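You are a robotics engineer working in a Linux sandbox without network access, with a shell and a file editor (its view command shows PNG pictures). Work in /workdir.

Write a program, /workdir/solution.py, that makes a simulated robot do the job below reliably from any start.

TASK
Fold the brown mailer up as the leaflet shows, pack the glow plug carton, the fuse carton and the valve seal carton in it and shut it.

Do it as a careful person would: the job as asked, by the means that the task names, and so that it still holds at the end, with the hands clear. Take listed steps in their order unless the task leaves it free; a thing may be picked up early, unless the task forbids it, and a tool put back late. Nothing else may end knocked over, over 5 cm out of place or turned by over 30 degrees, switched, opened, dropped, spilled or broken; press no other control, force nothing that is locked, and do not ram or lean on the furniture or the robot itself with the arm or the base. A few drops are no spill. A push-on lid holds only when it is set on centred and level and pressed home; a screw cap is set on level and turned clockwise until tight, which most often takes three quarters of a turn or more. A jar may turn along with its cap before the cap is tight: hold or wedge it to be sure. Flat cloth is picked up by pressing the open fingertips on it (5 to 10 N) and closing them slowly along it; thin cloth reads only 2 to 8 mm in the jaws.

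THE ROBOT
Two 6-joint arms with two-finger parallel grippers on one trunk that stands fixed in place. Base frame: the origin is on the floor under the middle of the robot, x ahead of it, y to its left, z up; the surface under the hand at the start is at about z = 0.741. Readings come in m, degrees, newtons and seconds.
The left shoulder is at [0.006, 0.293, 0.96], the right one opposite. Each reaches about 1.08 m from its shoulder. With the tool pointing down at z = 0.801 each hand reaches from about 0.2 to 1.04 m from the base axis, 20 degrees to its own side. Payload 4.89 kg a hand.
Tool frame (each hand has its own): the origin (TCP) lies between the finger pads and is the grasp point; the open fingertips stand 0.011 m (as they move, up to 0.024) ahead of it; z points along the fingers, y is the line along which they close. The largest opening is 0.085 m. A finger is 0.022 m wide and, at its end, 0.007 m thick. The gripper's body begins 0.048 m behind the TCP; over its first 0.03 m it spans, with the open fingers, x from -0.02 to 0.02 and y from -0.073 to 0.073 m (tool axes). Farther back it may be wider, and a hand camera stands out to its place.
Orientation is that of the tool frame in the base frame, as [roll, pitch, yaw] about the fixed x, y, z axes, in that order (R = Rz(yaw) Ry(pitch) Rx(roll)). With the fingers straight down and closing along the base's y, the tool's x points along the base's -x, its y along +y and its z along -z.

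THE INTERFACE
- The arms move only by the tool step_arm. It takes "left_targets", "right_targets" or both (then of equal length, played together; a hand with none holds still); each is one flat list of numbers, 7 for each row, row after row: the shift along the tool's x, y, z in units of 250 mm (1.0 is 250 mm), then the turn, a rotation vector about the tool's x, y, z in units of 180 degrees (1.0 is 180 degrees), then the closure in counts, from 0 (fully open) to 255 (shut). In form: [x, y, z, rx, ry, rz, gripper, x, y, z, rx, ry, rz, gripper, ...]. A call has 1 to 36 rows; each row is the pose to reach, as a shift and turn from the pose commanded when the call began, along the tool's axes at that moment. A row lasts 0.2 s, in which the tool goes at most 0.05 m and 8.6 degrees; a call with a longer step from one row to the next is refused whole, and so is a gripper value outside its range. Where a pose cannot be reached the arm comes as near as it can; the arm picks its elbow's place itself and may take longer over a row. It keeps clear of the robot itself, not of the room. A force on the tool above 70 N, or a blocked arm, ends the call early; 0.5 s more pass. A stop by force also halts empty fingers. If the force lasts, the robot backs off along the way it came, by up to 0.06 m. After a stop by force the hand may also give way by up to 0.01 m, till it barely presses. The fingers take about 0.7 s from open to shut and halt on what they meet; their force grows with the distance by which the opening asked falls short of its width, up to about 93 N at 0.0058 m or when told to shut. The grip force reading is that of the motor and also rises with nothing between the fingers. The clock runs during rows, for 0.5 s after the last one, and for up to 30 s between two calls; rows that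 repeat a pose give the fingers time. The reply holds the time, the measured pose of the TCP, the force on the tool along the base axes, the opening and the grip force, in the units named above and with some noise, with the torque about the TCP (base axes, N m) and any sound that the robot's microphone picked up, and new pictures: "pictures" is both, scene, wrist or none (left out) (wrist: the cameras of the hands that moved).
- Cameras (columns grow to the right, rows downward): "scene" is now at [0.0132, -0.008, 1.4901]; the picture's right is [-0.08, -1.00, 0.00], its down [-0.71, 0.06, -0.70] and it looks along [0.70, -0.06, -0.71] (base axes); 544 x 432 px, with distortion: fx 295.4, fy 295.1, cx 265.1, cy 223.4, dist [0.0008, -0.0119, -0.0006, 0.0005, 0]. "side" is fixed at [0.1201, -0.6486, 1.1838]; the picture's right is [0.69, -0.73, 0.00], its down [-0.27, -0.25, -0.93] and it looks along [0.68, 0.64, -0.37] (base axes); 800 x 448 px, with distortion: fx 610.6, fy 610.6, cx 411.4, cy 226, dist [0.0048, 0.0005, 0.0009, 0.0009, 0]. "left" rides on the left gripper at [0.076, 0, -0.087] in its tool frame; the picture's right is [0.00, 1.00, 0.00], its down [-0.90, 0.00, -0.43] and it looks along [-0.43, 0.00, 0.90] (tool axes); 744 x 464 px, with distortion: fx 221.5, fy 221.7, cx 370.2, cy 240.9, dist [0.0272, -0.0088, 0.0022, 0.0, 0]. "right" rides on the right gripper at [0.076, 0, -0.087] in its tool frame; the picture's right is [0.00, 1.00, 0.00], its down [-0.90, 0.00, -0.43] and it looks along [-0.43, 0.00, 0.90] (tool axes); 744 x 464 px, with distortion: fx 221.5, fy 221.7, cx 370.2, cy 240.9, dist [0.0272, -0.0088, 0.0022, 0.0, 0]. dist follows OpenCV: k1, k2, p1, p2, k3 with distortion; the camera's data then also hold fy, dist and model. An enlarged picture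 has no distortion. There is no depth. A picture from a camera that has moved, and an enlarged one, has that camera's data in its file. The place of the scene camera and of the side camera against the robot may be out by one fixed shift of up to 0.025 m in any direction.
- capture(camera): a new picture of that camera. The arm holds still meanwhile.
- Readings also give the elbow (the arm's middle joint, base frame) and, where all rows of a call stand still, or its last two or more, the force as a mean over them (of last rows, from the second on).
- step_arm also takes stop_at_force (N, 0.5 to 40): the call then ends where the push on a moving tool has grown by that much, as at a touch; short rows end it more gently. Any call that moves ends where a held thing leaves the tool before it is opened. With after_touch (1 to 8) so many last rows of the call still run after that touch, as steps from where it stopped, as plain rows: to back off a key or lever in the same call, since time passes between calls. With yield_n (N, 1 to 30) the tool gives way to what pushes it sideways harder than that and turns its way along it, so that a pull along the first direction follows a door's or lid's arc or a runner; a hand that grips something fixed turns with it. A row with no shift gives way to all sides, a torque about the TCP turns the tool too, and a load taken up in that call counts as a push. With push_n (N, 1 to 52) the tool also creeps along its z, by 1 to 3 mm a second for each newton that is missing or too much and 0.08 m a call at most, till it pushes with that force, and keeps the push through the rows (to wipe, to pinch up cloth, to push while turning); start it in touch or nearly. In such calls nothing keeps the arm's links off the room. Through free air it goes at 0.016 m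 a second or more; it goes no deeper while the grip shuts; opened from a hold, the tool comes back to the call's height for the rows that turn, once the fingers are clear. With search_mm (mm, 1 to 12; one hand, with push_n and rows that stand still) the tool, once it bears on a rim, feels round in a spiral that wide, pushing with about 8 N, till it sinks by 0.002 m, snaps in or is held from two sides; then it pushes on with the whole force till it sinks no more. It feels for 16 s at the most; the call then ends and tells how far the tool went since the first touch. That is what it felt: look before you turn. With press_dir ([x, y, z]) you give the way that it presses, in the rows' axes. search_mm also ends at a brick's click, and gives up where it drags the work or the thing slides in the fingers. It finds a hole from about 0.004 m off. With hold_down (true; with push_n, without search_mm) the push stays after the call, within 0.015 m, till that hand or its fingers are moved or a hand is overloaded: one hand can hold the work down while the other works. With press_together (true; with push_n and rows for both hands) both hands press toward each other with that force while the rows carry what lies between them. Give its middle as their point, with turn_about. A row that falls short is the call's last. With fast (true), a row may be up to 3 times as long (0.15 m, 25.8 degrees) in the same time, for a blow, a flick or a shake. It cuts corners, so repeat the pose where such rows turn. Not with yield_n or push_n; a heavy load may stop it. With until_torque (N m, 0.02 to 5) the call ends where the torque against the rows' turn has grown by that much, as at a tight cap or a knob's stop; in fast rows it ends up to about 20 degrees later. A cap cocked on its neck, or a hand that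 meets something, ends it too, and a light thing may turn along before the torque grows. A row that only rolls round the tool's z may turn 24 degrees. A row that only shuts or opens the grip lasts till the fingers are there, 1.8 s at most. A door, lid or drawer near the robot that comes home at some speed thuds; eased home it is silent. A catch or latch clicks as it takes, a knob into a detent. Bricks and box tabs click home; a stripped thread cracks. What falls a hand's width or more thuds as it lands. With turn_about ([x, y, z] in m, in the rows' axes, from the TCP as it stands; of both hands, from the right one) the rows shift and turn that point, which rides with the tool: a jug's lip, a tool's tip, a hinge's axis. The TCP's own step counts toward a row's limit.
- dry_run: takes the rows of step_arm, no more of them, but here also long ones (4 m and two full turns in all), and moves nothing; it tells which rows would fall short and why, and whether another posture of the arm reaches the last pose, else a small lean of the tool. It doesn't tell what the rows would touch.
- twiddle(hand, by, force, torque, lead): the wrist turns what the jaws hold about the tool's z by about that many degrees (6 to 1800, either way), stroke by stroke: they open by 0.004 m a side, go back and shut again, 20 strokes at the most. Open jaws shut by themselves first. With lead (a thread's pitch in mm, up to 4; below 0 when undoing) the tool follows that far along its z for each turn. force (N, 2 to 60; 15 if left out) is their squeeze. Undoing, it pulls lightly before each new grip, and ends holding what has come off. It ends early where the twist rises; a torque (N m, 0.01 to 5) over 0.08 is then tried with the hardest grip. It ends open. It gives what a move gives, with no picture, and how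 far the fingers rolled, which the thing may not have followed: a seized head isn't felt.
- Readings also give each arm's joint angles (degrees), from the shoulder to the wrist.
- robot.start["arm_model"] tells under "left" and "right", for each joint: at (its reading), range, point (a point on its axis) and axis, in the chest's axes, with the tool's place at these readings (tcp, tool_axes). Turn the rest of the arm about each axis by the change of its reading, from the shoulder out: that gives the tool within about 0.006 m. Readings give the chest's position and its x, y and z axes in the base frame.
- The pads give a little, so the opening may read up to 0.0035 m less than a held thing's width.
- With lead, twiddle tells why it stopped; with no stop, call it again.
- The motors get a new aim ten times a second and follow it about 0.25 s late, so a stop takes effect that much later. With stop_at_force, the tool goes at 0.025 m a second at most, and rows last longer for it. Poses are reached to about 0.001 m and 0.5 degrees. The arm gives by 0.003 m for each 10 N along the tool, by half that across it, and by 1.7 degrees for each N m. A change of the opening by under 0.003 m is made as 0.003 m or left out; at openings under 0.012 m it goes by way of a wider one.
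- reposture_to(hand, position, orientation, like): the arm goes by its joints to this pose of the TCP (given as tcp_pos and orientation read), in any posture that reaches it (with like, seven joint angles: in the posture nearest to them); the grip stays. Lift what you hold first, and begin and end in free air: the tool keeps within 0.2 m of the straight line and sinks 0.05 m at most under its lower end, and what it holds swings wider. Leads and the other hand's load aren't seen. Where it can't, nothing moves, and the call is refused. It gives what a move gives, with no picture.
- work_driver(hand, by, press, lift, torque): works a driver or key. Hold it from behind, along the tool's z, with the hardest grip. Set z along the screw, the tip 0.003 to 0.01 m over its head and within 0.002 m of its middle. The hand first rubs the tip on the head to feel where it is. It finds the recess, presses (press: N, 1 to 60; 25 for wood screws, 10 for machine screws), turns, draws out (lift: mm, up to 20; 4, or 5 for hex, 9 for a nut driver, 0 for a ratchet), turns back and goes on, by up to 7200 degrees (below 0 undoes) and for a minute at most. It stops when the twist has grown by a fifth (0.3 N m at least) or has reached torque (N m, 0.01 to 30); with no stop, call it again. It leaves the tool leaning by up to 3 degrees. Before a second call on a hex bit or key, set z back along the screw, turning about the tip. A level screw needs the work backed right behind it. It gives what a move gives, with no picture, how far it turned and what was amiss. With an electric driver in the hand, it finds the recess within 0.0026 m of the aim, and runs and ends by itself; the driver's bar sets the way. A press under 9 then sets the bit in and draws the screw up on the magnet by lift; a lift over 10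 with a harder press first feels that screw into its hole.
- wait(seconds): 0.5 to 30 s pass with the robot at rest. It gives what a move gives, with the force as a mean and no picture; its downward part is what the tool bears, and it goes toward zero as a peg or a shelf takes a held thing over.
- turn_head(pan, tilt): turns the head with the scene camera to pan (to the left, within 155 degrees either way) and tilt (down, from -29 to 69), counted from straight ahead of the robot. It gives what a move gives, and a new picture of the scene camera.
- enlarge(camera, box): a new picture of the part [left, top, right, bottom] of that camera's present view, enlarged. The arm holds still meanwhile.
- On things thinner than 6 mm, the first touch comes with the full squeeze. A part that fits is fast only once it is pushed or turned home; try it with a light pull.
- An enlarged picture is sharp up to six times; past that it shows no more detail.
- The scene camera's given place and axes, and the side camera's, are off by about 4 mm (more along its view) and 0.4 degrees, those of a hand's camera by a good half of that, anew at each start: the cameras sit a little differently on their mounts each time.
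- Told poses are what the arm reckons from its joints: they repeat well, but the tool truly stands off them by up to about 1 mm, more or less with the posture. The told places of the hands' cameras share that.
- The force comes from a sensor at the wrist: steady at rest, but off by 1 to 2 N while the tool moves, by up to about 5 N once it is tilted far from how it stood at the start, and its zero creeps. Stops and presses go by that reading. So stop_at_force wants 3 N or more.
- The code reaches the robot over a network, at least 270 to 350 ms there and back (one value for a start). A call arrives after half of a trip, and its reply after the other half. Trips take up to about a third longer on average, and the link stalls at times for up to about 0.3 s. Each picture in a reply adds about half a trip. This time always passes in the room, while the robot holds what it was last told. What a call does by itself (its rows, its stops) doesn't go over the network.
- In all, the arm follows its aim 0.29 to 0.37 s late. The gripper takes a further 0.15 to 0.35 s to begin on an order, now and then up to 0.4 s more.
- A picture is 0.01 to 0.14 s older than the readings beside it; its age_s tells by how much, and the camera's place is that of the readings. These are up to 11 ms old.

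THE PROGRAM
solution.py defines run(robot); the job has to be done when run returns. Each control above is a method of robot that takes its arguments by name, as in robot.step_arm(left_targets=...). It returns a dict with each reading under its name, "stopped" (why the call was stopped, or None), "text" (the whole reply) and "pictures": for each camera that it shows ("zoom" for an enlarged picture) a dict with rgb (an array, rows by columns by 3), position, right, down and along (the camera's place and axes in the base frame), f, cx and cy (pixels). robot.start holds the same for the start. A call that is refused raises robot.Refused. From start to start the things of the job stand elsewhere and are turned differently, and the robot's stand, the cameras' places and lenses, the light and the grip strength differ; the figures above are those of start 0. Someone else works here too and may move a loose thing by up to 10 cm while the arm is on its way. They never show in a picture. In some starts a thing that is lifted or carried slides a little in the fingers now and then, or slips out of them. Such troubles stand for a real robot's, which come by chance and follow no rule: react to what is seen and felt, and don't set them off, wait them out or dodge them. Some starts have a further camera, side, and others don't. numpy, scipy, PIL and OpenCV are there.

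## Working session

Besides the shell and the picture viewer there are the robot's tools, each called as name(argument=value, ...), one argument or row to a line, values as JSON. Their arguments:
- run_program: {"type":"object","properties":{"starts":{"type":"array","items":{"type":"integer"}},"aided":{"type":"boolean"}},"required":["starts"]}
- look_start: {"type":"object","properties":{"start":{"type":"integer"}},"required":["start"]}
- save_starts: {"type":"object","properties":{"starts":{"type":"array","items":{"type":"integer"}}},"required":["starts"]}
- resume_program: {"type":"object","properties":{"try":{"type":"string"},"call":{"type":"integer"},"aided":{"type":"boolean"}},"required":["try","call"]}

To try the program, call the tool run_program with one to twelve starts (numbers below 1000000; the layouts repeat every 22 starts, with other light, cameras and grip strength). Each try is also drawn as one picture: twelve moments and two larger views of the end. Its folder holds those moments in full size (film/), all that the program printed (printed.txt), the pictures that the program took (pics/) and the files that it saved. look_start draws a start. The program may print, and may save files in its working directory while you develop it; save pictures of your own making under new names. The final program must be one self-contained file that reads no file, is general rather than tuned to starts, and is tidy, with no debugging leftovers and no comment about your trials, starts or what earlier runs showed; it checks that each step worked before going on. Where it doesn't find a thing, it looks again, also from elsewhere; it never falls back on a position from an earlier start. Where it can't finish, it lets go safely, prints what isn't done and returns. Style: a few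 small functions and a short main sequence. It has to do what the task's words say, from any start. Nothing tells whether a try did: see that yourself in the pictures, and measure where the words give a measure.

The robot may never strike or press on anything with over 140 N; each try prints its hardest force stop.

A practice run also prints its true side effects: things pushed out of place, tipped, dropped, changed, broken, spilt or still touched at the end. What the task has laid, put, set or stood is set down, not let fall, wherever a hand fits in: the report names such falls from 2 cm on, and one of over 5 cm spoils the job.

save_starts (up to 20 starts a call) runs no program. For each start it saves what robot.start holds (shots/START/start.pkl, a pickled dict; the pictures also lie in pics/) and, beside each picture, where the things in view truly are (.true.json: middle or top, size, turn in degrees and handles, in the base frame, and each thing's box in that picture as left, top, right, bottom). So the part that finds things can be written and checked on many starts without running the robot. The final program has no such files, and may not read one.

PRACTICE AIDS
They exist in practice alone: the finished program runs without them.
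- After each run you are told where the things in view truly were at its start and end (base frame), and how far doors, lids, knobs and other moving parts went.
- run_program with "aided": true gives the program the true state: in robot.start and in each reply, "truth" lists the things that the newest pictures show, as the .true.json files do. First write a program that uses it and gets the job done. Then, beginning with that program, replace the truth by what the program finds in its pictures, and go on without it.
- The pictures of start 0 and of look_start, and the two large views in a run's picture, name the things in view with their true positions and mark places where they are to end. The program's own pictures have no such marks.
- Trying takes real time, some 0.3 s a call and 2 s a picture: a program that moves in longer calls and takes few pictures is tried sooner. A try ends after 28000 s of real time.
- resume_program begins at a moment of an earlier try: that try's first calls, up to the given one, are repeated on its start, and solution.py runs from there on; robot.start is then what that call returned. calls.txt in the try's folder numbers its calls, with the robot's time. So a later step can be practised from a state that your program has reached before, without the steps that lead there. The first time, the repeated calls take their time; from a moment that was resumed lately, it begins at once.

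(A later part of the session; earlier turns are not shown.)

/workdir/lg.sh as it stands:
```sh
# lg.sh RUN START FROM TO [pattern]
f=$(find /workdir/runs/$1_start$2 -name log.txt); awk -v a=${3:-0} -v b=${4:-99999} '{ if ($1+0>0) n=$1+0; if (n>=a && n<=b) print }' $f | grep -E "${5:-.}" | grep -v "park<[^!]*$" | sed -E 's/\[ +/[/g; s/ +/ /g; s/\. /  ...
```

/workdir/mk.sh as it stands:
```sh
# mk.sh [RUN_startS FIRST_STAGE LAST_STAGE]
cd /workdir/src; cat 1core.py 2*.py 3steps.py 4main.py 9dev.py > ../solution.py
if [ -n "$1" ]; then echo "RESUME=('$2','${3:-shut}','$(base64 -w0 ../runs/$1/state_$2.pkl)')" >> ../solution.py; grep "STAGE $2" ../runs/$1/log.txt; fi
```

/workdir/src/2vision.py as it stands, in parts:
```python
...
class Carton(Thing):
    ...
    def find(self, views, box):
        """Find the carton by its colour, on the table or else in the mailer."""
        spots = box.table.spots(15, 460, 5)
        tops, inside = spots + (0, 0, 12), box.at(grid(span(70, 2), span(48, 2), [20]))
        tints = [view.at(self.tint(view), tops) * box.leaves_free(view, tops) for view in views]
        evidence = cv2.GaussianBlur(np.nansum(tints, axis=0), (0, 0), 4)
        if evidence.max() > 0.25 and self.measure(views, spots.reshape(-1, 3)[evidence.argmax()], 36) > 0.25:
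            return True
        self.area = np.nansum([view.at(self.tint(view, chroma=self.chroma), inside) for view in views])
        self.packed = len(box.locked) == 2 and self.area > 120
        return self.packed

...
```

resume_program(
  try="076_start182",
  call=251,
  aided=true,
)

```text
start 182: the program ran to its end; ended at 1035 s after 232 calls; force stops 0; side effects: none; picture: runs/082_start182/film.png
truly, at the start (base frame, m): brown mailer middle [0.735, 0.075, 0.734], turned -86.0 degrees; glow plug carton middle [0.943, 0.32, 0.741], turned -5.0 degrees; brown mailer inside top [0.739, 0.076, 0.735], turned -86.0 degrees; fuse carton middle [0.864, -0.173, 0.741], turned 132.0 degrees; valve seal carton middle [0.694, -0.278, 0.741], turned 106.0 degrees; brown mailer left front ear middle [0.637, 0.189, 0.734], turned to -0.0 degrees (shut 90.0, open 0.0); brown mailer left outer wall middle [0.726, 0.208, 0.734], turned to -0.0 degrees (shut 90.0, open 0.0); brown mailer left wall top middle [0.723, 0.246, 0.734], turned to 0.0 degrees (shut 90.0, open 0.0); brown mailer front wall middle [0.644, 0.069, 0.734], turned to 0.0 degrees (shut 90.0, open 0.0); brown mailer left inner wall middle [0.721, 0.283, 0.734], turned to 0.0 degrees (shut 90.0, open 0.0); brown mailer right front ear middle [0.653, -0.05, 0.734], turned to -0.0 degrees (shut 90.0, open 0.0); brown mailer left back ear middle [0.816, 0.201, 0.734], turned to 0.0 degrees (shut 90.0, open 0.0); brown mailer right inner wall middle [0.749, -0.132, 0.734], turned to 0.0 degrees (shut 90.0, open 0.0); brown mailer right wall top middle [0.746, -0.095, 0.734], turned to 0.0 degrees (shut 90.0, open 0.0); brown mailer back wall middle [0.826, 0.082, 0.734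], turned to -0.0 degrees (shut 90.0, open 0.0); brown mailer right outer wall middle [0.744, -0.057, 0.734], turned to -0.0 degrees (shut 90.0, open 0.0)
truly, at the end (base frame, m): brown mailer middle [0.684, 0.17, 0.734], turned -91.0 degrees; fuse carton middle [0.665, 0.136, 0.744], turned 89.0 degrees; valve seal carton middle [0.671, 0.215, 0.744], turned 178.0 degrees; brown mailer left wall top middle [0.685, 0.266, 0.803], turned to 92.6 degrees (shut 90.0, open 0.0); brown mailer right wall top middle [0.683, 0.075, 0.803], turned to 91.4 degrees (shut 90.0, open 0.0); brown mailer left front ear middle [0.653, 0.266, 0.767], turned to 89.5 degrees (shut 90.0, open 0.0); brown mailer left outer wall middle [0.685, 0.269, 0.769], turned to 89.6 degrees (shut 90.0, open 0.0); brown mailer right front ear middle [0.651, 0.076, 0.767], turned to 89.5 degrees (shut 90.0, open 0.0); brown mailer right outer wall middle [0.683, 0.072, 0.769], turned to 89.6 degrees (shut 90.0, open 0.0); brown mailer left inner wall middle [0.685, 0.262, 0.769], turned to 86.8 degrees (shut 90.0, open 0.0); brown mailer left lid wing middle [0.687, 0.254, 0.775], turned to 98.4 degrees (shut 90.0, open 0.0); brown mailer right inner wall middle [0.683, 0.079, 0.769], turned to 88.1 degrees (shut 90.0, open 0.0); brown mailer right lid wing middle [0.684, 0.087, 0.775], turned to 98.4 degrees (shut 90.0, open 0.0); brown mailer left back ear middle [0.716, 0.265, 0.767], turned to 89.5 degrees (shut 90.0, open 0.0); brown mailer lid middle [0.684, 0.17, 0.801], turned to 91.4 degrees (shut 90.0, open 0.0); brown mailer front wall middle [0.627, 0.171, 0.768], turned to 89.4 degrees (shut 90.0, open 0.0)
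truly, parts that move: brown mailer left front ear turns from 90 (shut) to 0 (open) degrees: -0 at the start, -0 to 89.5 on the way, 89.5 at the end; brown mailer left outer wall turns from 90 (shut) to 0 (open) degrees: -0 at the start, -0 to 89.9 on the way, 89.6 at the end; brown mailer left wall top turns from 90 (shut) to 0 (open) degrees: 0 at the start, 0 to 93.8 on the way, 92.6 at the end; brown mailer front wall turns from 90 (shut) to 0 (open) degrees: 0 at the start, 0 to 89.6 on the way, 89.4 at the end; brown mailer left inner wall turns from 90 (shut) to 0 (open) degrees: 0 at the start, 0 to 86.8 on the way, 86.8 at the end; brown mailer right front ear turns from 90 (shut) to 0 (open) degrees: -0 at the start, -0 to 89.6 on the way, 89.5 at the end; brown mailer left back ear turns from 90 (shut) to 0 (open) degrees: 0 at the start, 0 to 89.5 on the way, 89.5 at the end; brown mailer right inner wall turns from 90 (shut) to 0 (open) degrees: 0 at the start, 0 to 88.1 on the way, 88.1 at the end
shut 483 [0.4 1.1 0.7]
```

```bash
cd /workdir && sh lg.sh 082 182 0 9999 "set_down|square|rim|inside|area|LOOK look_for|STAGE" | uniq
```

```text
251 ==== STAGE pack
255 LOOK look_for_cartons<pack q0.53 moved [-0.2 1 ] 0.1 err [-0.2 0.9 -0.5]
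285 613s carry<set_down | l [17.3 2.9 37.6] F[-1 0 1] w31.6 g4
286 616s set_down<put_in | l [17.5 2.9 9 ] F[-1 0 3] w31.6 g5
287 618s set_down<put_in | l [17.1 3.2 8.7] F[-1 0 1] w38.0 g0
288 620s set_down<put_in | l [-4.7 -5.6 90.8] F[-1 0 1] w38.0 g0
290 626s hold_rim<square_up | r [162.2 19.8 121.7] F[0 -1 1]
291 627s press<hold_rim | r [92.3 19.4 87.4] F[0 0 1]
292 629s press<hold_rim | r [92.4 19.4 73.6] F[1 -3 8]
297 LOOK hold_rim<square_up q0.51 moved [-0.4 0.1] -0.1 err [-0 0.1 -0.4]
 inside g[18 4 11.5] y41 t0
298 637s square_up<put_in | l [35 -29.5 46.5] F[0 0 1] | r [92.8 19.6 72.6] F[1 -6 21]
299 643s square_up<put_in | l [-11 12 10.9] F[0 -1 2] | r [92.8 19.7 72.7] F[1 -5 20]
300 644s square_up<put_in | l [-11.4 8.6 11.2] F[-1 -1 1] | r [92.8 19.7 72.6] F[0 -5 20]
301 646s square_up<put_in | l [-11.7 -12 95.8] F[0 -2 1] | r [92.8 19.8 72.6] F[1 -4 20]
302 648s release<square_up | r [92.9 18.9 94.2] F[0 -1 0]
308 LOOK look_for_cartons<handle q0.53 moved [0.2 0.8] -0.0 err [0.2 0.9 0.1]
 inside g[-9 38 11.5] y1 t0
 carton glow plug area in box 1280
 inside g[-8 38 11.5] y1 t0
350 746s carry<set_down | r [32.6 -15.9 45.2] F[0 -1 -1] w69.2 g3
351 750s set_down<put_in | r [33.4 -15.8 16.1] F[0 -1 0] w69.2 g4 !! STOP stopped in row 10 (right hand): the force on the tool changed by ASKED; the commanded pose now lies on the row's line, as far along as t
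352 751s set_down<put_in | r [32.8 -16.3 18 ] F[0 -1 0] w76.0 g0
353 753s set_down<put_in | r [11.5 -38.7 97.3] F[1 0 -1] w76.0 g0
358 LOOK look_for_cartons<handle q0.53 moved [0 0.9] 0.3 err [0.3 1.1 0.2]
 inside g[-9 38 11.5] y1 t0 f[34 -16 11.5] y-1 t0
 carton fuse area in box 895
 inside g[-8 38 11.5] y1 t0 f[34 -17 11.5] y-1 t0
388 825s carry<set_down | r [-44.5 -14.5 42.4] F[1 -1 -1] w48.4 g4
389 828s set_down<put_in | r [-44.5 -14.1 14.4] F[1 -1 0] w48.4 g4 !! STOP stopped in row 10 (right hand): the force on the tool changed by ASKED; the commanded pose now lies on the row's line, as far along as 
390 830s set_down<put_in | r [-44.2 -14.4 15.5] F[0 -1 0] w54.4 g0
391 832s set_down<put_in | r [-22 -36.3 95.1] F[0 -1 -1] w54.4 g0
396 LOOK look_for_cartons<handle q0.53 moved [-0.1 0.8] 0.3 err [0.1 1.1 0.1]
 inside g[-9 38 11.5] y1 t0 f[35 -16 11.5] y-1 t0 v[-45 -13 11.5] y89 t0
 carton valve seal area in box 101
400 LOOK look_for_cartons<handle q0.56 moved [-0 -1.4] -0.1 err [0.1 -0.4 0.1]
 inside g[-9 38 11.5] y1 t0 f[35 -16 11.5] y-1 t0 v[-45 -13 11.5] y89 t0
 carton valve seal area in box 301
400 ==== STAGE fold_lid_flaps
 inside g[-9 38 11.5] y1 t0 f[35 -17 11.5] y-1 t0 v[-45 -13 11.5] y89 t0
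 inside g[-8 38 11.5] y0 t0 f[35 -18 11.5] y-1 t0 v[-45 -13 11.5] y89 t0
 inside g[-8 38 11.5] y0 t0 f[35 -18 11.5] y-1 t0 v[-45 -13 11.5] y88 t0
 inside g[-8 38 11.5] y0 t0 f[35 -18 11.5] y-1 t0 v[-44 -13 11.5] y88 t0
 inside g[-8 38 11.5] y0 t0 f[35 -18 11.5] y-1 t0 v[-45 -13 11.5] y89 t0
 inside g[-9 38 11.5] y1 t0 f[34 -18 11.5] y-0 t0 v[-45 -13 11.5] y89 t0
459 ==== STAGE shut
460 989s hold_rim<shut | r [161.5 20.7 123.3] F[0 -1 0]
461 991s press<hold_rim | r [91.3 20.2 89.3] F[1 -1 0]
462 993s press<hold_rim | r [91.3 20.3 74.1] F[1 -1 4]
468 LOOK hold_rim<shut q0.47 moved [-0.1 0.1] 0.1 err [0 0.4 -0.2]
 inside g[-9 38 11.5] y1 t0 f[34 -18 11.5] y-0 t0 v[-45 -13 11.5] y89 t0
 inside g[-8 38 11.5] y1 t0 f[35 -18 11.5] y-0 t0 v[-44 -13 11.5] y89 t0
 inside g[-8 38 11.5] y1 t0 f[34 -19 11.5] y-0 t0 v[-45 -13 11.5] y89 t0
```

```bash
cd /workdir && sed -i 's/span(48, 2), \[20\]/span(50, 2), [20]/' src/2vision.py && sh mk.sh && df -h /workdir | tail -1
```

```text
/dev/vda        252G  7.5G   74G  10% /
```

run_program(
  starts=[205,206,207,208,211,212,214,218],
  aided=true,
)

```text
start 205: the program ran to its end; ended at 999 s after 500 calls; force stops 0; side effects: none; picture: runs/083_start205/film.png
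truly, at the start (base frame, m): brown mailer middle [0.756, 0.078, 0.735], turned -116.0 degrees; glow plug carton middle [0.684, 0.424, 0.743], turned 146.0 degrees; brown mailer inside top [0.76, 0.076, 0.736], turned -116.0 degrees; fuse carton middle [0.923, -0.281, 0.741], turned -173.0 degrees; valve seal carton middle [0.717, -0.209, 0.742], turned 163.0 degrees; brown mailer right inner wall middle [0.664, -0.109, 0.735], turned to 0.0 degrees (shut 90.0, open 0.0); brown mailer right wall top middle [0.681, -0.076, 0.735], turned to 0.0 degrees (shut 90.0, open 0.0); brown mailer right front ear middle [0.623, 0.01, 0.735], turned to -0.0 degrees (shut 90.0, open 0.0); brown mailer right outer wall middle [0.697, -0.042, 0.735], turned to -0.0 degrees (shut 90.0, open 0.0); brown mailer left front ear middle [0.729, 0.225, 0.735], turned to -0.0 degrees (shut 90.0, open 0.0); brown mailer front wall middle [0.675, 0.118, 0.735], turned to 0.0 degrees (shut 90.0, open 0.0); brown mailer right back ear middle [0.783, -0.07, 0.735], turned to 0.0 degrees (shut 90.0, open 0.0); brown mailer left outer wall middle [0.815, 0.197, 0.735], turned to -0.0 degrees (shut 90.0, open 0.0); brown mailer left wall top middle [0.832, 0.231, 0.735], turned to 0.0 degrees (shut 90.0, open 0.0)
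truly, at the end (base frame, m): brown mailer middle [0.697, 0.175, 0.735], turned -90.0 degrees; glow plug carton middle [0.737, 0.192, 0.746], turned 90.0 degrees; brown mailer inside top [0.701, 0.175, 0.736], turned -90.0 degrees; fuse carton middle [0.684, 0.136, 0.744], turned 90.0 degrees; valve seal carton middle [0.682, 0.217, 0.745], turned 179.0 degrees; brown mailer left wall top middle [0.696, 0.27, 0.803], turned to 92.1 degrees (shut 90.0, open 0.0); brown mailer right wall top middle [0.697, 0.08, 0.803], turned to 92.1 degrees (shut 90.0, open 0.0); brown mailer left front ear middle [0.665, 0.27, 0.768], turned to 89.5 degrees (shut 90.0, open 0.0); brown mailer left outer wall middle [0.696, 0.273, 0.769], turned to 89.6 degrees (shut 90.0, open 0.0); brown mailer right front ear middle [0.665, 0.08, 0.768], turned to 89.5 degrees (shut 90.0, open 0.0); brown mailer right outer wall middle [0.697, 0.076, 0.769], turned to 89.6 degrees (shut 90.0, open 0.0); brown mailer left inner wall middle [0.696, 0.266, 0.769], turned to 87.3 degrees (shut 90.0, open 0.0); brown mailer left lid wing middle [0.698, 0.258, 0.776], turned to 97.9 degrees (shut 90.0, open 0.0); brown mailer right inner wall middle [0.697, 0.084, 0.769], turned to 87.3 degrees (shut 90.0, open 0.0); brown mailer right lid wing middle [0.699, 0.092, 0.776], turned to 98.8 degrees (shut 90.0, open 0.0); brown mailer left back ear middle [0.727, 0.27, 0.767], turned to 89.5 degrees (shut 90.0, open 0.0)
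truly, parts that move: brown mailer right inner wall turns from 90 (shut) to 0 (open) degrees: 0 at the start, 0 to 109.7 on the way, 87.3 at the end; brown mailer right wall top turns from 90 (shut) to 0 (open) degrees: 0 at the start, 0 to 94.6 on the way, 92.1 at the end; brown mailer right front ear turns from 90 (shut) to 0 (open) degrees: -0 at the start, -0 to 149.7 on the way, 89.5 at the end; brown mailer right outer wall turns from 90 (shut) to 0 (open) degrees: -0 at the start, -0 to 90.3 on the way, 89.6 at the end; brown mailer left front ear turns from 90 (shut) to 0 (open) degrees: -0 at the start, -0 to 150.7 on the way, 89.5 at the end; brown mailer front wall turns from 90 (shut) to 0 (open) degrees: 0 at the start, -3.8 to 132.2 on the way, 89.3 at the end; brown mailer right back ear turns from 90 (shut) to 0 (open) degrees: 0 at the start, -22.3 to 150.1 on the way, 89.5 at the end; brown mailer left outer wall turns from 90 (shut) to 0 (open) degrees: -0 at the start, -0 to 90.5 on the way, 89.6 at the end
Trying again, since a carton is not to be seen.
shut 500 [2.3 1.5 0.6] tf=83

start 206: the program ran to its end; ended at 2408 s after 1329 calls; force stops 0; side effects: none; picture: runs/083_start206/film.png
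truly, at the start (base frame, m): brown mailer middle [0.771, 0.041, 0.739], turned -57.0 degrees; glow plug carton middle [0.874, 0.371, 0.747], turned 159.0 degrees; brown mailer inside top [0.775, 0.043, 0.74], turned -57.0 degrees; fuse carton middle [0.964, -0.242, 0.746], turned 166.0 degrees; valve seal carton middle [0.785, -0.269, 0.746], turned -87.0 degrees; brown mailer left inner wall middle [0.658, 0.216, 0.739], turned to 0.0 degrees (shut 90.0, open 0.0); brown mailer left wall top middle [0.678, 0.184, 0.739], turned to 0.0 degrees (shut 90.0, open 0.0); brown mailer left back ear middle [0.781, 0.191, 0.739], turned to 0.0 degrees (shut 90.0, open 0.0); brown mailer left lid wing middle [0.861, 0.234, 0.739], turned to 0.0 degrees (shut 90.0, open 0.0); brown mailer left outer wall middle [0.699, 0.153, 0.739], turned to -0.0 degrees (shut 90.0, open 0.0); brown mailer right front ear middle [0.762, -0.108, 0.739], turned to -0.0 degrees (shut 90.0, open 0.0); brown mailer left front ear middle [0.631, 0.093, 0.739], turned to -0.0 degrees (shut 90.0, open 0.0); brown mailer front wall middle [0.695, -0.008, 0.739], turned to 0.0 degrees (shut 90.0, open 0.0); brown mailer back wall middle [0.848, 0.091, 0.739], turned to -0.0 degrees (shut 90.0, open 0.0); brown mailer lid middle [0.922, 0.14, 0.739], turned to -0.0 degrees (shut 90.0, open 0.0); brown mailer tuck flap middle [0.994, 0.187, 0.739], turned to -0.0 degrees (shut 90.0, open 0.0)
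truly, at the end (base frame, m): brown mailer middle [0.737, 0.045, 0.739], turned -91.0 degrees; glow plug carton middle [0.776, 0.06, 0.75], turned 91.0 degrees; brown mailer inside top [0.741, 0.045, 0.74], turned -91.0 degrees; fuse carton middle [0.94, -0.243, 0.746], turned 170.0 degrees; valve seal carton middle [0.785, -0.269, 0.746], turned -87.0 degrees; brown mailer right lid wing middle [0.793, -0.068, 0.863], turned to 1.3 degrees (shut 90.0, open 0.0); brown mailer left lid wing middle [0.797, 0.157, 0.863], turned to -0.1 degrees (shut 90.0, open 0.0); brown mailer left wall top middle [0.738, 0.141, 0.808], turned to 93.5 degrees (shut 90.0, open 0.0); brown mailer right wall top middle [0.735, -0.05, 0.808], turned to 92.0 degrees (shut 90.0, open 0.0); brown mailer left front ear middle [0.707, 0.141, 0.772], turned to 89.5 degrees (shut 90.0, open 0.0); brown mailer right front ear middle [0.704, -0.049, 0.772], turned to 89.5 degrees (shut 90.0, open 0.0); brown mailer left outer wall middle [0.738, 0.144, 0.774], turned to 89.6 degrees (shut 90.0, open 0.0); brown mailer right outer wall middle [0.735, -0.053, 0.774], turned to 89.6 degrees (shut 90.0, open 0.0); brown mailer left inner wall middle [0.738, 0.137, 0.774], turned to 85.9 degrees (shut 90.0, open 0.0); brown mailer right inner wall middle [0.735, -0.046, 0.774], turned to 87.4 degrees (shut 90.0, open 0.0); brown mailer right back ear middle [0.767, -0.05, 0.772], turned to 89.5 degrees (shut 90.0, open 0.0)
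truly, parts that move: brown mailer left inner wall turns from 90 (shut) to 0 (open) degrees: 0 at the start, 0 to 109.4 on the way, 85.9 at the end; brown mailer left wall top turns from 90 (shut) to 0 (open) degrees: 0 at the start, 0 to 96.1 on the way, 93.5 at the end; brown mailer left back ear turns from 90 (shut) to 0 (open) degrees: 0 at the start, -22.2 to 151.3 on the way, 89.5 at the end; brown mailer left lid wing turns from 90 (shut) to 0 (open) degrees: 0 at the start, -0.1 to 0 on the way, -0.1 at the end; brown mailer left outer wall turns from 90 (shut) to 0 (open) degrees: -0 at the start, -0 to 90.3 on the way, 89.6 at the end; brown mailer right front ear turns from 90 (shut) to 0 (open) degrees: -0 at the start, -0 to 149.7 on the way, 89.5 at the end; brown mailer left front ear turns from 90 (shut) to 0 (open) degrees: -0 at the start, -0 to 149.7 on the way, 89.5 at the end; brown mailer front wall turns from 90 (shut) to 0 (open) degrees: 0 at the start, -3.8 to 131.3 on the way, 89.4 at the end
Trying again, since the glow plug carton is not packed.
Trying again, since the fuse carton is not packed.
Not done: packing the cartons, shutting the mailer (the fuse carton is not packed).
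pack 1329 [1.5 1.1 0.5] l=-4 tf=0 llw=0 rlw=0

start 207: the program ran to its end; ended at 892 s after 442 calls; force stops 0; side effects: none; picture: runs/083_start207/film.png
truly, at the start (base frame, m): brown mailer middle [0.763, 0.031, 0.745], turned -69.0 degrees; glow plug carton middle [0.782, 0.334, 0.753], turned -111.0 degrees; brown mailer inside top [0.767, 0.032, 0.747], turned -69.0 degrees; fuse carton middle [0.779, -0.27, 0.751], turned 5.0 degrees; valve seal carton middle [0.893, -0.313, 0.752], turned 113.0 degrees; brown mailer left front ear middle [0.637, 0.111, 0.745], turned to -0.0 degrees (shut 90.0, open 0.0); brown mailer right front ear middle [0.722, -0.113, 0.745], turned to -0.0 degrees (shut 90.0, open 0.0); brown mailer left inner wall middle [0.689, 0.225, 0.745], turned to 0.0 degrees (shut 90.0, open 0.0); brown mailer left wall top middle [0.703, 0.19, 0.745], turned to 0.0 degrees (shut 90.0, open 0.0); brown mailer left outer wall middle [0.716, 0.155, 0.745], turned to -0.0 degrees (shut 90.0, open 0.0); brown mailer front wall middle [0.679, -0.001, 0.745], turned to 0.0 degrees (shut 90.0, open 0.0); brown mailer right inner wall middle [0.837, -0.164, 0.745], turned to 0.0 degrees (shut 90.0, open 0.0); brown mailer right wall top middle [0.824, -0.129, 0.745], turned to 0.0 degrees (shut 90.0, open 0.0); brown mailer right outer wall middle [0.811, -0.094, 0.745], turned to -0.0 degrees (shut 90.0, open 0.0); brown mailer left back ear middle [0.804, 0.175, 0.745], turned to 0.0 degrees (shut 90.0, open 0.0)
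truly, at the end (base frame, m): brown mailer middle [0.68, 0.177, 0.745], turned -90.0 degrees; glow plug carton middle [0.719, 0.191, 0.756], turned 90.0 degrees; brown mailer inside top [0.684, 0.177, 0.747], turned -90.0 degrees; fuse carton middle [0.664, 0.141, 0.754], turned -90.0 degrees; valve seal carton middle [0.664, 0.222, 0.755], turned 179.0 degrees; brown mailer left wall top middle [0.68, 0.272, 0.814], turned to 92.1 degrees (shut 90.0, open 0.0); brown mailer right wall top middle [0.68, 0.081, 0.814], turned to 92.5 degrees (shut 90.0, open 0.0); brown mailer left front ear middle [0.649, 0.272, 0.779], turned to 89.5 degrees (shut 90.0, open 0.0); brown mailer right front ear middle [0.648, 0.082, 0.779], turned to 89.5 degrees (shut 90.0, open 0.0); brown mailer left outer wall middle [0.68, 0.275, 0.78], turned to 89.6 degrees (shut 90.0, open 0.0); brown mailer right outer wall middle [0.68, 0.078, 0.78], turned to 89.6 degrees (shut 90.0, open 0.0); brown mailer left inner wall middle [0.68, 0.268, 0.78], turned to 87.3 degrees (shut 90.0, open 0.0); brown mailer right inner wall middle [0.68, 0.085, 0.78], turned to 86.9 degrees (shut 90.0, open 0.0); brown mailer left lid wing middle [0.682, 0.26, 0.787], turned to 97.0 degrees (shut 90.0, open 0.0); brown mailer right lid wing middle [0.682, 0.093, 0.787], turned to 97.2 degrees (shut 90.0, open 0.0); brown mailer left back ear middle [0.711, 0.272, 0.778], turned to 89.5 degrees (shut 90.0, open 0.0)
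truly, parts that move: brown mailer left front ear turns from 90 (shut) to 0 (open) degrees: -0 at the start, -0 to 152.6 on the way, 89.5 at the end; brown mailer right front ear turns from 90 (shut) to 0 (open) degrees: -0 at the start, -0 to 155 on the way, 89.5 at the end; brown mailer left inner wall turns from 90 (shut) to 0 (open) degrees: 0 at the start, 0 to 109.8 on the way, 87.3 at the end; brown mailer left wall top turns from 90 (shut) to 0 (open) degrees: 0 at the start, 0 to 94.1 on the way, 92.1 at the end; brown mailer left outer wall turns from 90 (shut) to 0 (open) degrees: -0 at the start, -0 to 90.3 on the way, 89.6 at the end; brown mailer front wall turns from 90 (shut) to 0 (open) degrees: 0 at the start, -4 to 132.2 on the way, 89.5 at the end; brown mailer right inner wall turns from 90 (shut) to 0 (open) degrees: 0 at the start, 0 to 108.8 on the way, 86.9 at the end; brown mailer right wall top turns from 90 (shut) to 0 (open) degrees: 0 at the start, 0 to 94.4 on the way, 92.5 at the end
shut 442 [1.4 0.8 0.5] tf=83

start 208: the program ran to its end; ended at 1006 s after 479 calls; force stops 0; side effects: none; picture: runs/083_start208/film.png
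truly, at the start (base frame, m): brown mailer middle [0.727, 0.068, 0.74], turned -63.0 degrees; glow plug carton middle [0.723, 0.413, 0.748], turned 40.0 degrees; brown mailer inside top [0.731, 0.07, 0.741], turned -63.0 degrees; fuse carton middle [0.731, -0.212, 0.746], turned -33.0 degrees; valve seal carton middle [0.914, -0.19, 0.747], turned -142.0 degrees; brown mailer right front ear middle [0.703, -0.08, 0.74], turned to -0.0 degrees (shut 90.0, open 0.0); brown mailer left inner wall middle [0.631, 0.252, 0.74], turned to 0.0 degrees (shut 90.0, open 0.0); brown mailer left wall top middle [0.648, 0.219, 0.74], turned to 0.0 degrees (shut 90.0, open 0.0); brown mailer front wall middle [0.646, 0.026, 0.74], turned to 0.0 degrees (shut 90.0, open 0.0); brown mailer left outer wall middle [0.666, 0.186, 0.74], turned to -0.0 degrees (shut 90.0, open 0.0); brown mailer left front ear middle [0.592, 0.133, 0.74], turned to -0.0 degrees (shut 90.0, open 0.0); brown mailer right outer wall middle [0.788, -0.05, 0.74], turned to -0.0 degrees (shut 90.0, open 0.0); brown mailer left back ear middle [0.751, 0.216, 0.74], turned to 0.0 degrees (shut 90.0, open 0.0); brown mailer right wall top middle [0.806, -0.084, 0.74], turned to 0.0 degrees (shut 90.0, open 0.0); brown mailer right inner wall middle [0.823, -0.117, 0.74], turned to 0.0 degrees (shut 90.0, open 0.0); brown mailer left lid wing middle [0.835, 0.251, 0.74], turned to 0.0 degrees (shut 90.0, open 0.0)
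truly, at the end (base frame, m): brown mailer middle [0.7, 0.176, 0.74], turned -90.0 degrees; glow plug carton middle [0.736, 0.188, 0.751], turned -87.0 degrees; brown mailer inside top [0.704, 0.176, 0.741], turned -90.0 degrees; fuse carton middle [0.684, 0.138, 0.749], turned -90.0 degrees; valve seal carton middle [0.684, 0.221, 0.75], turned 180.0 degrees; brown mailer left wall top middle [0.699, 0.271, 0.809], turned to 91.7 degrees (shut 90.0, open 0.0); brown mailer right wall top middle [0.7, 0.08, 0.809], turned to 90.6 degrees (shut 90.0, open 0.0); brown mailer left front ear middle [0.668, 0.271, 0.773], turned to 89.5 degrees (shut 90.0, open 0.0); brown mailer left outer wall middle [0.699, 0.274, 0.775], turned to 89.6 degrees (shut 90.0, open 0.0); brown mailer right front ear middle [0.668, 0.08, 0.773], turned to 89.5 degrees (shut 90.0, open 0.0); brown mailer right outer wall middle [0.7, 0.077, 0.775], turned to 89.6 degrees (shut 90.0, open 0.0); brown mailer left inner wall middle [0.699, 0.267, 0.775], turned to 87.7 degrees (shut 90.0, open 0.0); brown mailer left lid wing middle [0.701, 0.259, 0.781], turned to 97.2 degrees (shut 90.0, open 0.0); brown mailer right inner wall middle [0.7, 0.084, 0.775], turned to 88.9 degrees (shut 90.0, open 0.0); brown mailer right lid wing middle [0.701, 0.093, 0.781], turned to 99.6 degrees (shut 90.0, open 0.0); brown mailer left back ear middle [0.73, 0.271, 0.773], turned to 89.5 degrees (shut 90.0, open 0.0)
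truly, parts that move: brown mailer right front ear turns from 90 (shut) to 0 (open) degrees: -0 at the start, -0 to 150.6 on the way, 89.5 at the end; brown mailer left inner wall turns from 90 (shut) to 0 (open) degrees: 0 at the start, 0 to 110.3 on the way, 87.7 at the end; brown mailer left wall top turns from 90 (shut) to 0 (open) degrees: 0 at the start, 0 to 94 on the way, 91.7 at the end; brown mailer front wall turns from 90 (shut) to 0 (open) degrees: 0 at the start, -3.7 to 132.1 on the way, 89.3 at the end; brown mailer left outer wall turns from 90 (shut) to 0 (open) degrees: -0 at the start, -0 to 90.2 on the way, 89.6 at the end; brown mailer left front ear turns from 90 (shut) to 0 (open) degrees: -0 at the start, -0 to 149.9 on the way, 89.5 at the end; brown mailer right outer wall turns from 90 (shut) to 0 (open) degrees: -0 at the start, -0 to 90.3 on the way, 89.6 at the end; brown mailer left back ear turns from 90 (shut) to 0 (open) degrees: 0 at the start, -21.4 to 150.9 on the way, 89.5 at the end
shut 479 [1.5 1.7 0.8] l=104

start 211: the program ran to its end; ended at 1002 s after 492 calls; force stops 0; side effects: none; picture: runs/083_start211/film.png
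truly, at the start (base frame, m): brown mailer middle [0.729, 0.082, 0.744], turned -78.0 degrees; glow plug carton middle [0.885, 0.375, 0.751], turned -20.0 degrees; brown mailer inside top [0.733, 0.083, 0.746], turned -78.0 degrees; fuse carton middle [0.663, -0.215, 0.751], turned 168.0 degrees; valve seal carton middle [0.932, -0.108, 0.751], turned -174.0 degrees; brown mailer right inner wall middle [0.772, -0.122, 0.744], turned to 0.0 degrees (shut 90.0, open 0.0); brown mailer left inner wall middle [0.686, 0.286, 0.744], turned to 0.0 degrees (shut 90.0, open 0.0); brown mailer left front ear middle [0.617, 0.181, 0.744], turned to -0.0 degrees (shut 90.0, open 0.0); brown mailer left wall top middle [0.694, 0.249, 0.744], turned to 0.0 degrees (shut 90.0, open 0.0); brown mailer left outer wall middle [0.702, 0.212, 0.744], turned to -0.0 degrees (shut 90.0, open 0.0); brown mailer right wall top middle [0.764, -0.085, 0.744], turned to 0.0 degrees (shut 90.0, open 0.0); brown mailer right front ear middle [0.666, -0.054, 0.744], turned to -0.0 degrees (shut 90.0, open 0.0); brown mailer right outer wall middle [0.756, -0.048, 0.744], turned to -0.0 degrees (shut 90.0, open 0.0); brown mailer left back ear middle [0.792, 0.218, 0.744], turned to 0.0 degrees (shut 90.0, open 0.0); brown mailer front wall middle [0.64, 0.063, 0.744], turned to 0.0 degrees (shut 90.0, open 0.0); brown mailer right back ear middle [0.841, -0.017, 0.744], turned to 0.0 degrees (shut 90.0, open 0.0)
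truly, at the end (base frame, m): brown mailer middle [0.699, 0.17, 0.744], turned -91.0 degrees; glow plug carton middle [0.736, 0.179, 0.754], turned -91.0 degrees; brown mailer inside top [0.703, 0.17, 0.746], turned -91.0 degrees; fuse carton middle [0.68, 0.133, 0.754], turned 89.0 degrees; valve seal carton middle [0.684, 0.213, 0.754], turned 179.0 degrees; brown mailer left wall top middle [0.7, 0.265, 0.813], turned to 93.2 degrees (shut 90.0, open 0.0); brown mailer right wall top middle [0.697, 0.075, 0.814], turned to 89.9 degrees (shut 90.0, open 0.0); brown mailer left front ear middle [0.668, 0.266, 0.778], turned to 89.5 degrees (shut 90.0, open 0.0); brown mailer left outer wall middle [0.7, 0.269, 0.779], turned to 89.6 degrees (shut 90.0, open 0.0); brown mailer right front ear middle [0.666, 0.076, 0.778], turned to 89.5 degrees (shut 90.0, open 0.0); brown mailer right outer wall middle [0.697, 0.072, 0.779], turned to 89.6 degrees (shut 90.0, open 0.0); brown mailer left inner wall middle [0.7, 0.262, 0.779], turned to 86.2 degrees (shut 90.0, open 0.0); brown mailer left lid wing middle [0.702, 0.253, 0.786], turned to 99.1 degrees (shut 90.0, open 0.0); brown mailer right inner wall middle [0.697, 0.079, 0.78], turned to 89.5 degrees (shut 90.0, open 0.0); brown mailer right lid wing middle [0.699, 0.087, 0.786], turned to 97.4 degrees (shut 90.0, open 0.0); brown mailer left back ear middle [0.731, 0.265, 0.777], turned to 89.5 degrees (shut 90.0, open 0.0)
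truly, parts that move: brown mailer right inner wall turns from 90 (shut) to 0 (open) degrees: 0 at the start, 0 to 109.5 on the way, 89.5 at the end; brown mailer left inner wall turns from 90 (shut) to 0 (open) degrees: 0 at the start, 0 to 108.9 on the way, 86.2 at the end; brown mailer left front ear turns from 90 (shut) to 0 (open) degrees: -0 at the start, -0 to 152.7 on the way, 89.5 at the end; brown mailer left wall top turns from 90 (shut) to 0 (open) degrees: 0 at the start, 0 to 94.6 on the way, 93.2 at the end; brown mailer left outer wall turns from 90 (shut) to 0 (open) degrees: -0 at the start, -0 to 90.3 on the way, 89.6 at the end; brown mailer right wall top turns from 90 (shut) to 0 (open) degrees: 0 at the start, 0 to 92.8 on the way, 89.9 at the end; brown mailer right front ear turns from 90 (shut) to 0 (open) degrees: -0 at the start, -0 to 153.1 on the way, 89.5 at the end; brown mailer right outer wall turns from 90 (shut) to 0 (open) degrees: -0 at the start, -0 to 90.4 on the way, 89.6 at the end
shut 492 [1.8 1.  0.4]

start 212: the program ran to its end; ended at 1032 s after 504 calls; force stops 0; side effects: none; picture: runs/083_start212/film.png
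truly, at the start (base frame, m): brown mailer middle [0.868, 0.075, 0.741], turned 60.0 degrees; glow plug carton middle [0.846, 0.332, 0.748], turned -77.0 degrees; brown mailer inside top [0.864, 0.077, 0.742], turned 60.0 degrees; fuse carton middle [0.764, -0.259, 0.748], turned -75.0 degrees; valve seal carton middle [0.956, -0.307, 0.748], turned -37.0 degrees; brown mailer tuck flap middle [0.637, 0.208, 0.741], turned to -0.0 degrees (shut 90.0, open 0.0); brown mailer left lid wing middle [0.655, 0.068, 0.741], turned to 0.0 degrees (shut 90.0, open 0.0); brown mailer lid middle [0.711, 0.166, 0.741], turned to -0.0 degrees (shut 90.0, open 0.0); brown mailer left inner wall middle [0.764, -0.105, 0.741], turned to 0.0 degrees (shut 90.0, open 0.0); brown mailer left back ear middle [0.73, 0.016, 0.741], turned to 0.0 degrees (shut 90.0, open 0.0); brown mailer right lid wing middle [0.768, 0.263, 0.741], turned to 0.0 degrees (shut 90.0, open 0.0); brown mailer back wall middle [0.789, 0.121, 0.741], turned to -0.0 degrees (shut 90.0, open 0.0); brown mailer left wall top middle [0.782, -0.073, 0.741], turned to 0.0 degrees (shut 90.0, open 0.0); brown mailer left outer wall middle [0.801, -0.04, 0.741], turned to -0.0 degrees (shut 90.0, open 0.0); brown mailer right back ear middle [0.85, 0.224, 0.741], turned to 0.0 degrees (shut 90.0, open 0.0)
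truly, at the end (base frame, m): brown mailer middle [0.71, 0.178, 0.741], turned -89.0 degrees; glow plug carton middle [0.749, 0.187, 0.751], turned -89.0 degrees; brown mailer inside top [0.714, 0.178, 0.742], turned -89.0 degrees; fuse carton middle [0.695, 0.141, 0.751], turned -90.0 degrees; valve seal carton middle [0.694, 0.222, 0.751], turned 0.0 degrees; brown mailer left wall top middle [0.709, 0.273, 0.81], turned to 92.7 degrees (shut 90.0, open 0.0); brown mailer right wall top middle [0.711, 0.083, 0.81], turned to 91.4 degrees (shut 90.0, open 0.0); brown mailer left front ear middle [0.677, 0.273, 0.774], turned to 89.5 degrees (shut 90.0, open 0.0); brown mailer left outer wall middle [0.709, 0.276, 0.776], turned to 89.6 degrees (shut 90.0, open 0.0); brown mailer right front ear middle [0.679, 0.083, 0.774], turned to 89.5 degrees (shut 90.0, open 0.0); brown mailer right outer wall middle [0.711, 0.079, 0.776], turned to 89.6 degrees (shut 90.0, open 0.0); brown mailer left inner wall middle [0.709, 0.269, 0.776], turned to 86.7 degrees (shut 90.0, open 0.0); brown mailer left lid wing middle [0.711, 0.261, 0.782], turned to 99.1 degrees (shut 90.0, open 0.0); brown mailer right inner wall middle [0.711, 0.087, 0.776], turned to 88.0 degrees (shut 90.0, open 0.0); brown mailer right lid wing middle [0.712, 0.095, 0.782], turned to 99.5 degrees (shut 90.0, open 0.0); brown mailer left back ear middle [0.74, 0.273, 0.774], turned to 89.5 degrees (shut 90.0, open 0.0)
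truly, parts that move: brown mailer tuck flap turns from 90 (shut) to 0 (open) degrees: -0 at the start, -0 to 112.9 on the way, 88.3 at the end; brown mailer left lid wing turns from 90 (shut) to 0 (open) degrees: 0 at the start, -0.4 to 168.7 on the way, 99.1 at the end; brown mailer lid turns from 90 (shut) to 0 (open) degrees: -0 at the start, -22 to 91.4 on the way, 91.3 at the end; brown mailer left inner wall turns from 90 (shut) to 0 (open) degrees: 0 at the start, 0 to 108.6 on the way, 86.7 at the end; brown mailer left back ear turns from 90 (shut) to 0 (open) degrees: 0 at the start, -24.5 to 150.7 on the way, 89.5 at the end; brown mailer right lid wing turns from 90 (shut) to 0 (open) degrees: 0 at the start, 0 to 170 on the way, 99.5 at the end; brown mailer back wall turns from 90 (shut) to 0 (open) degrees: -0 at the start, -0.8 to 145.9 on the way, 91 at the end; brown mailer left wall top turns from 90 (shut) to 0 (open) degrees: 0 at the start, 0 to 94.8 on the way, 92.7 at the end
shut 504 [1.2 1.1 0.6]

start 214: the program ran to its end; ended at 1349 s after 647 calls; force stops 0; side effects: none; picture: runs/083_start214/film.png
truly, at the start (base frame, m): brown mailer middle [0.81, -0.209, 0.738], turned 135.0 degrees; glow plug carton middle [0.834, 0.135, 0.746], turned -128.0 degrees; brown mailer inside top [0.807, -0.212, 0.739], turned 135.0 degrees; fuse carton middle [0.796, -0.557, 0.745], turned -92.0 degrees; valve seal carton middle [1.021, -0.54, 0.745], turned 58.0 degrees; brown mailer right inner wall middle [0.663, -0.062, 0.738], turned to 0.0 degrees (shut 90.0, open 0.0); brown mailer tuck flap middle [0.622, -0.397, 0.738], turned to -0.0 degrees (shut 90.0, open 0.0); brown mailer right wall top middle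 [0.689, -0.088, 0.738], turned to -0.0 degrees (shut 90.0, open 0.0); brown mailer lid middle [0.683, -0.337, 0.738], turned to -0.0 degrees (shut 90.0, open 0.0); brown mailer right lid wing middle [0.603, -0.257, 0.738], turned to 0.0 degrees (shut 90.0, open 0.0); brown mailer right outer wall middle [0.716, -0.115, 0.738], turned to -0.0 degrees (shut 90.0, open 0.0); brown mailer right back ear middle [0.662, -0.188, 0.738], turned to 0.0 degrees (shut 90.0, open 0.0); brown mailer left lid wing middle [0.762, -0.416, 0.738], turned to 0.0 degrees (shut 90.0, open 0.0); brown mailer right front ear middle [0.789, -0.061, 0.738], turned to -0.0 degrees (shut 90.0, open 0.0); brown mailer back wall middle [0.746, -0.274, 0.738], turned to -0.0 degrees (shut 90.0, open 0.0); brown mailer left back ear middle [0.832, -0.357, 0.738], turned to 0.0 degrees (shut 90.0, open 0.0)
truly, at the end (base frame, m): brown mailer middle [0.773, 0.157, 0.738], turned -90.0 degrees; glow plug carton middle [0.811, 0.17, 0.749], turned 90.0 degrees; brown mailer inside top [0.777, 0.157, 0.739], turned -90.0 degrees; fuse carton middle [0.752, 0.125, 0.748], turned -90.0 degrees; valve seal carton middle [0.754, 0.198, 0.748], turned -1.0 degrees; brown mailer left wall top middle [0.773, 0.252, 0.807], turned to 93.2 degrees (shut 90.0, open 0.0); brown mailer right wall top middle [0.772, 0.062, 0.807], turned to 91.0 degrees (shut 90.0, open 0.0); brown mailer left front ear middle [0.742, 0.253, 0.771], turned to 89.5 degrees (shut 90.0, open 0.0); brown mailer left outer wall middle [0.773, 0.256, 0.773], turned to 89.6 degrees (shut 90.0, open 0.0); brown mailer right front ear middle [0.74, 0.062, 0.771], turned to 89.5 degrees (shut 90.0, open 0.0); brown mailer right outer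 wall middle [0.772, 0.059, 0.773], turned to 89.6 degrees (shut 90.0, open 0.0); brown mailer left lid wing middle [0.774, 0.241, 0.78], turned to 96.4 degrees (shut 90.0, open 0.0); brown mailer left inner wall middle [0.773, 0.249, 0.773], turned to 86.2 degrees (shut 90.0, open 0.0); brown mailer right inner wall middle [0.772, 0.066, 0.773], turned to 88.4 degrees (shut 90.0, open 0.0); brown mailer right lid wing middle [0.773, 0.074, 0.78], turned to 98.0 degrees (shut 90.0, open 0.0); brown mailer left back ear middle [0.804, 0.252, 0.771], turned to 89.5 degrees (shut 90.0, open 0.0)
truly, parts that move: brown mailer right inner wall turns from 90 (shut) to 0 (open) degrees: 0 at the start, -0.1 to 110.4 on the way, 88.4 at the end; brown mailer tuck flap turns from 90 (shut) to 0 (open) degrees: -0 at the start, -0 to 112.4 on the way, 89.2 at the end; brown mailer right wall top turns from 90 (shut) to 0 (open) degrees: -0 at the start, -0.1 to 94.8 on the way, 91 at the end; brown mailer lid turns from 90 (shut) to 0 (open) degrees: -0 at the start, -22.9 to 91.5 on the way, 90.4 at the end; brown mailer right lid wing turns from 90 (shut) to 0 (open) degrees: 0 at the start, 0 to 167.4 on the way, 98 at the end; brown mailer right outer wall turns from 90 (shut) to 0 (open) degrees: -0 at the start, -0 to 90.3 on the way, 89.6 at the end; brown mailer right back ear turns from 90 (shut) to 0 (open) degrees: 0 at the start, -25.8 to 150.3 on the way, 89.5 at the end; brown mailer left lid wing turns from 90 (shut) to 0 (open) degrees: 0 at the start, -0.2 to 166.6 on the way, 96.4 at the end
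shut 647 [1.4 1.3 0.6] tf=83

start 218: the program ran to its end; ended at 937 s after 477 calls; force stops 0; side effects: none; picture: runs/083_start218/film.png
truly, at the start (base frame, m): brown mailer middle [0.74, -0.03, 0.737], turned -93.0 degrees; glow plug carton middle [0.949, 0.365, 0.745], turned -24.0 degrees; brown mailer inside top [0.744, -0.03, 0.739], turned -93.0 degrees; fuse carton middle [0.952, -0.38, 0.743], turned -20.0 degrees; valve seal carton middle [1.042, -0.184, 0.745], turned 166.0 degrees; brown mailer right inner wall middle [0.729, -0.237, 0.737], turned to 0.0 degrees (shut 90.0, open 0.0); brown mailer left front ear middle [0.658, 0.095, 0.737], turned to -0.0 degrees (shut 90.0, open 0.0); brown mailer right wall top middle [0.731, -0.2, 0.737], turned to 0.0 degrees (shut 90.0, open 0.0); brown mailer right outer wall middle [0.733, -0.162, 0.737], turned to -0.0 degrees (shut 90.0, open 0.0); brown mailer right front ear middle [0.644, -0.145, 0.737], turned to -0.0 degrees (shut 90.0, open 0.0); brown mailer left wall top middle [0.75, 0.141, 0.737], turned to 0.0 degrees (shut 90.0, open 0.0); brown mailer left inner wall middle [0.752, 0.178, 0.737], turned to 0.0 degrees (shut 90.0, open 0.0); brown mailer left outer wall middle [0.748, 0.103, 0.737], turned to -0.0 degrees (shut 90.0, open 0.0); brown mailer front wall middle [0.65, -0.025, 0.737], turned to -0.0 degrees (shut 90.0, open 0.0); brown mailer right back ear middle [0.823, -0.154, 0.737], turned to 0.0 degrees (shut 90.0, open 0.0)
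truly, at the end (base frame, m): brown mailer middle [0.75, -0.032, 0.737], turned -97.0 degrees; glow plug carton middle [0.792, -0.023, 0.748], turned -97.0 degrees; brown mailer inside top [0.754, -0.033, 0.739], turned -97.0 degrees; fuse carton middle [0.735, -0.066, 0.746], turned -97.0 degrees; valve seal carton middle [0.739, 0.014, 0.748], turned 173.0 degrees; brown mailer right lid wing middle [0.795, -0.151, 0.861], turned to 1.3 degrees (shut 90.0, open 0.0); brown mailer left lid wing middle [0.822, 0.073, 0.861], turned to 0.0 degrees (shut 90.0, open 0.0); brown mailer right wall top middle [0.739, -0.127, 0.806], turned to 88.7 degrees (shut 90.0, open 0.0); brown mailer left wall top middle [0.761, 0.062, 0.806], turned to 93.8 degrees (shut 90.0, open 0.0); brown mailer right outer wall middle [0.739, -0.13, 0.772], turned to 89.6 degrees (shut 90.0, open 0.0); brown mailer left front ear middle [0.73, 0.066, 0.771], turned to 89.5 degrees (shut 90.0, open 0.0); brown mailer right front ear middle [0.708, -0.123, 0.771], turned to 89.5 degrees (shut 90.0, open 0.0); brown mailer right inner wall middle [0.739, -0.123, 0.772], turned to 90.7 degrees (shut 90.0, open 0.0); brown mailer left outer wall middle [0.762, 0.066, 0.772], turned to 89.6 degrees (shut 90.0, open 0.0); brown mailer right back ear middle [0.77, -0.131, 0.771], turned to 89.5 degrees (shut 90.0, open 0.0); brown mailer left inner wall middle [0.761, 0.058, 0.772], turned to 85.6 degrees (shut 90.0, open 0.0)
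truly, parts that move: brown mailer right inner wall turns from 90 (shut) to 0 (open) degrees: 0 at the start, 0 to 109 on the way, 90.7 at the end; brown mailer left front ear turns from 90 (shut) to 0 (open) degrees: -0 at the start, -0 to 151.2 on the way, 89.5 at the end; brown mailer right wall top turns from 90 (shut) to 0 (open) degrees: 0 at the start, 0 to 89.8 on the way, 88.7 at the end; brown mailer right outer wall turns from 90 (shut) to 0 (open) degrees: -0 at the start, -0 to 90.3 on the way, 89.6 at the end; brown mailer right front ear turns from 90 (shut) to 0 (open) degrees: -0 at the start, -0 to 148.6 on the way, 89.5 at the end; brown mailer left wall top turns from 90 (shut) to 0 (open) degrees: 0 at the start, 0 to 94.9 on the way, 93.8 at the end; brown mailer left inner wall turns from 90 (shut) to 0 (open) degrees: 0 at the start, 0 to 109.5 on the way, 85.6 at the end; brown mailer left outer wall turns from 90 (shut) to 0 (open) degrees: -0 at the start, -0 to 90.3 on the way, 89.6 at the end
Trying again, since a carton is not to be seen.
Trying again, since a carton is not to be seen.
Not done: packing the cartons, shutting the mailer (a carton is not to be seen).
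pack 477 [1.1 1.7 0.6] l=-6 tf=4 llw=-4 rlw=-4
```

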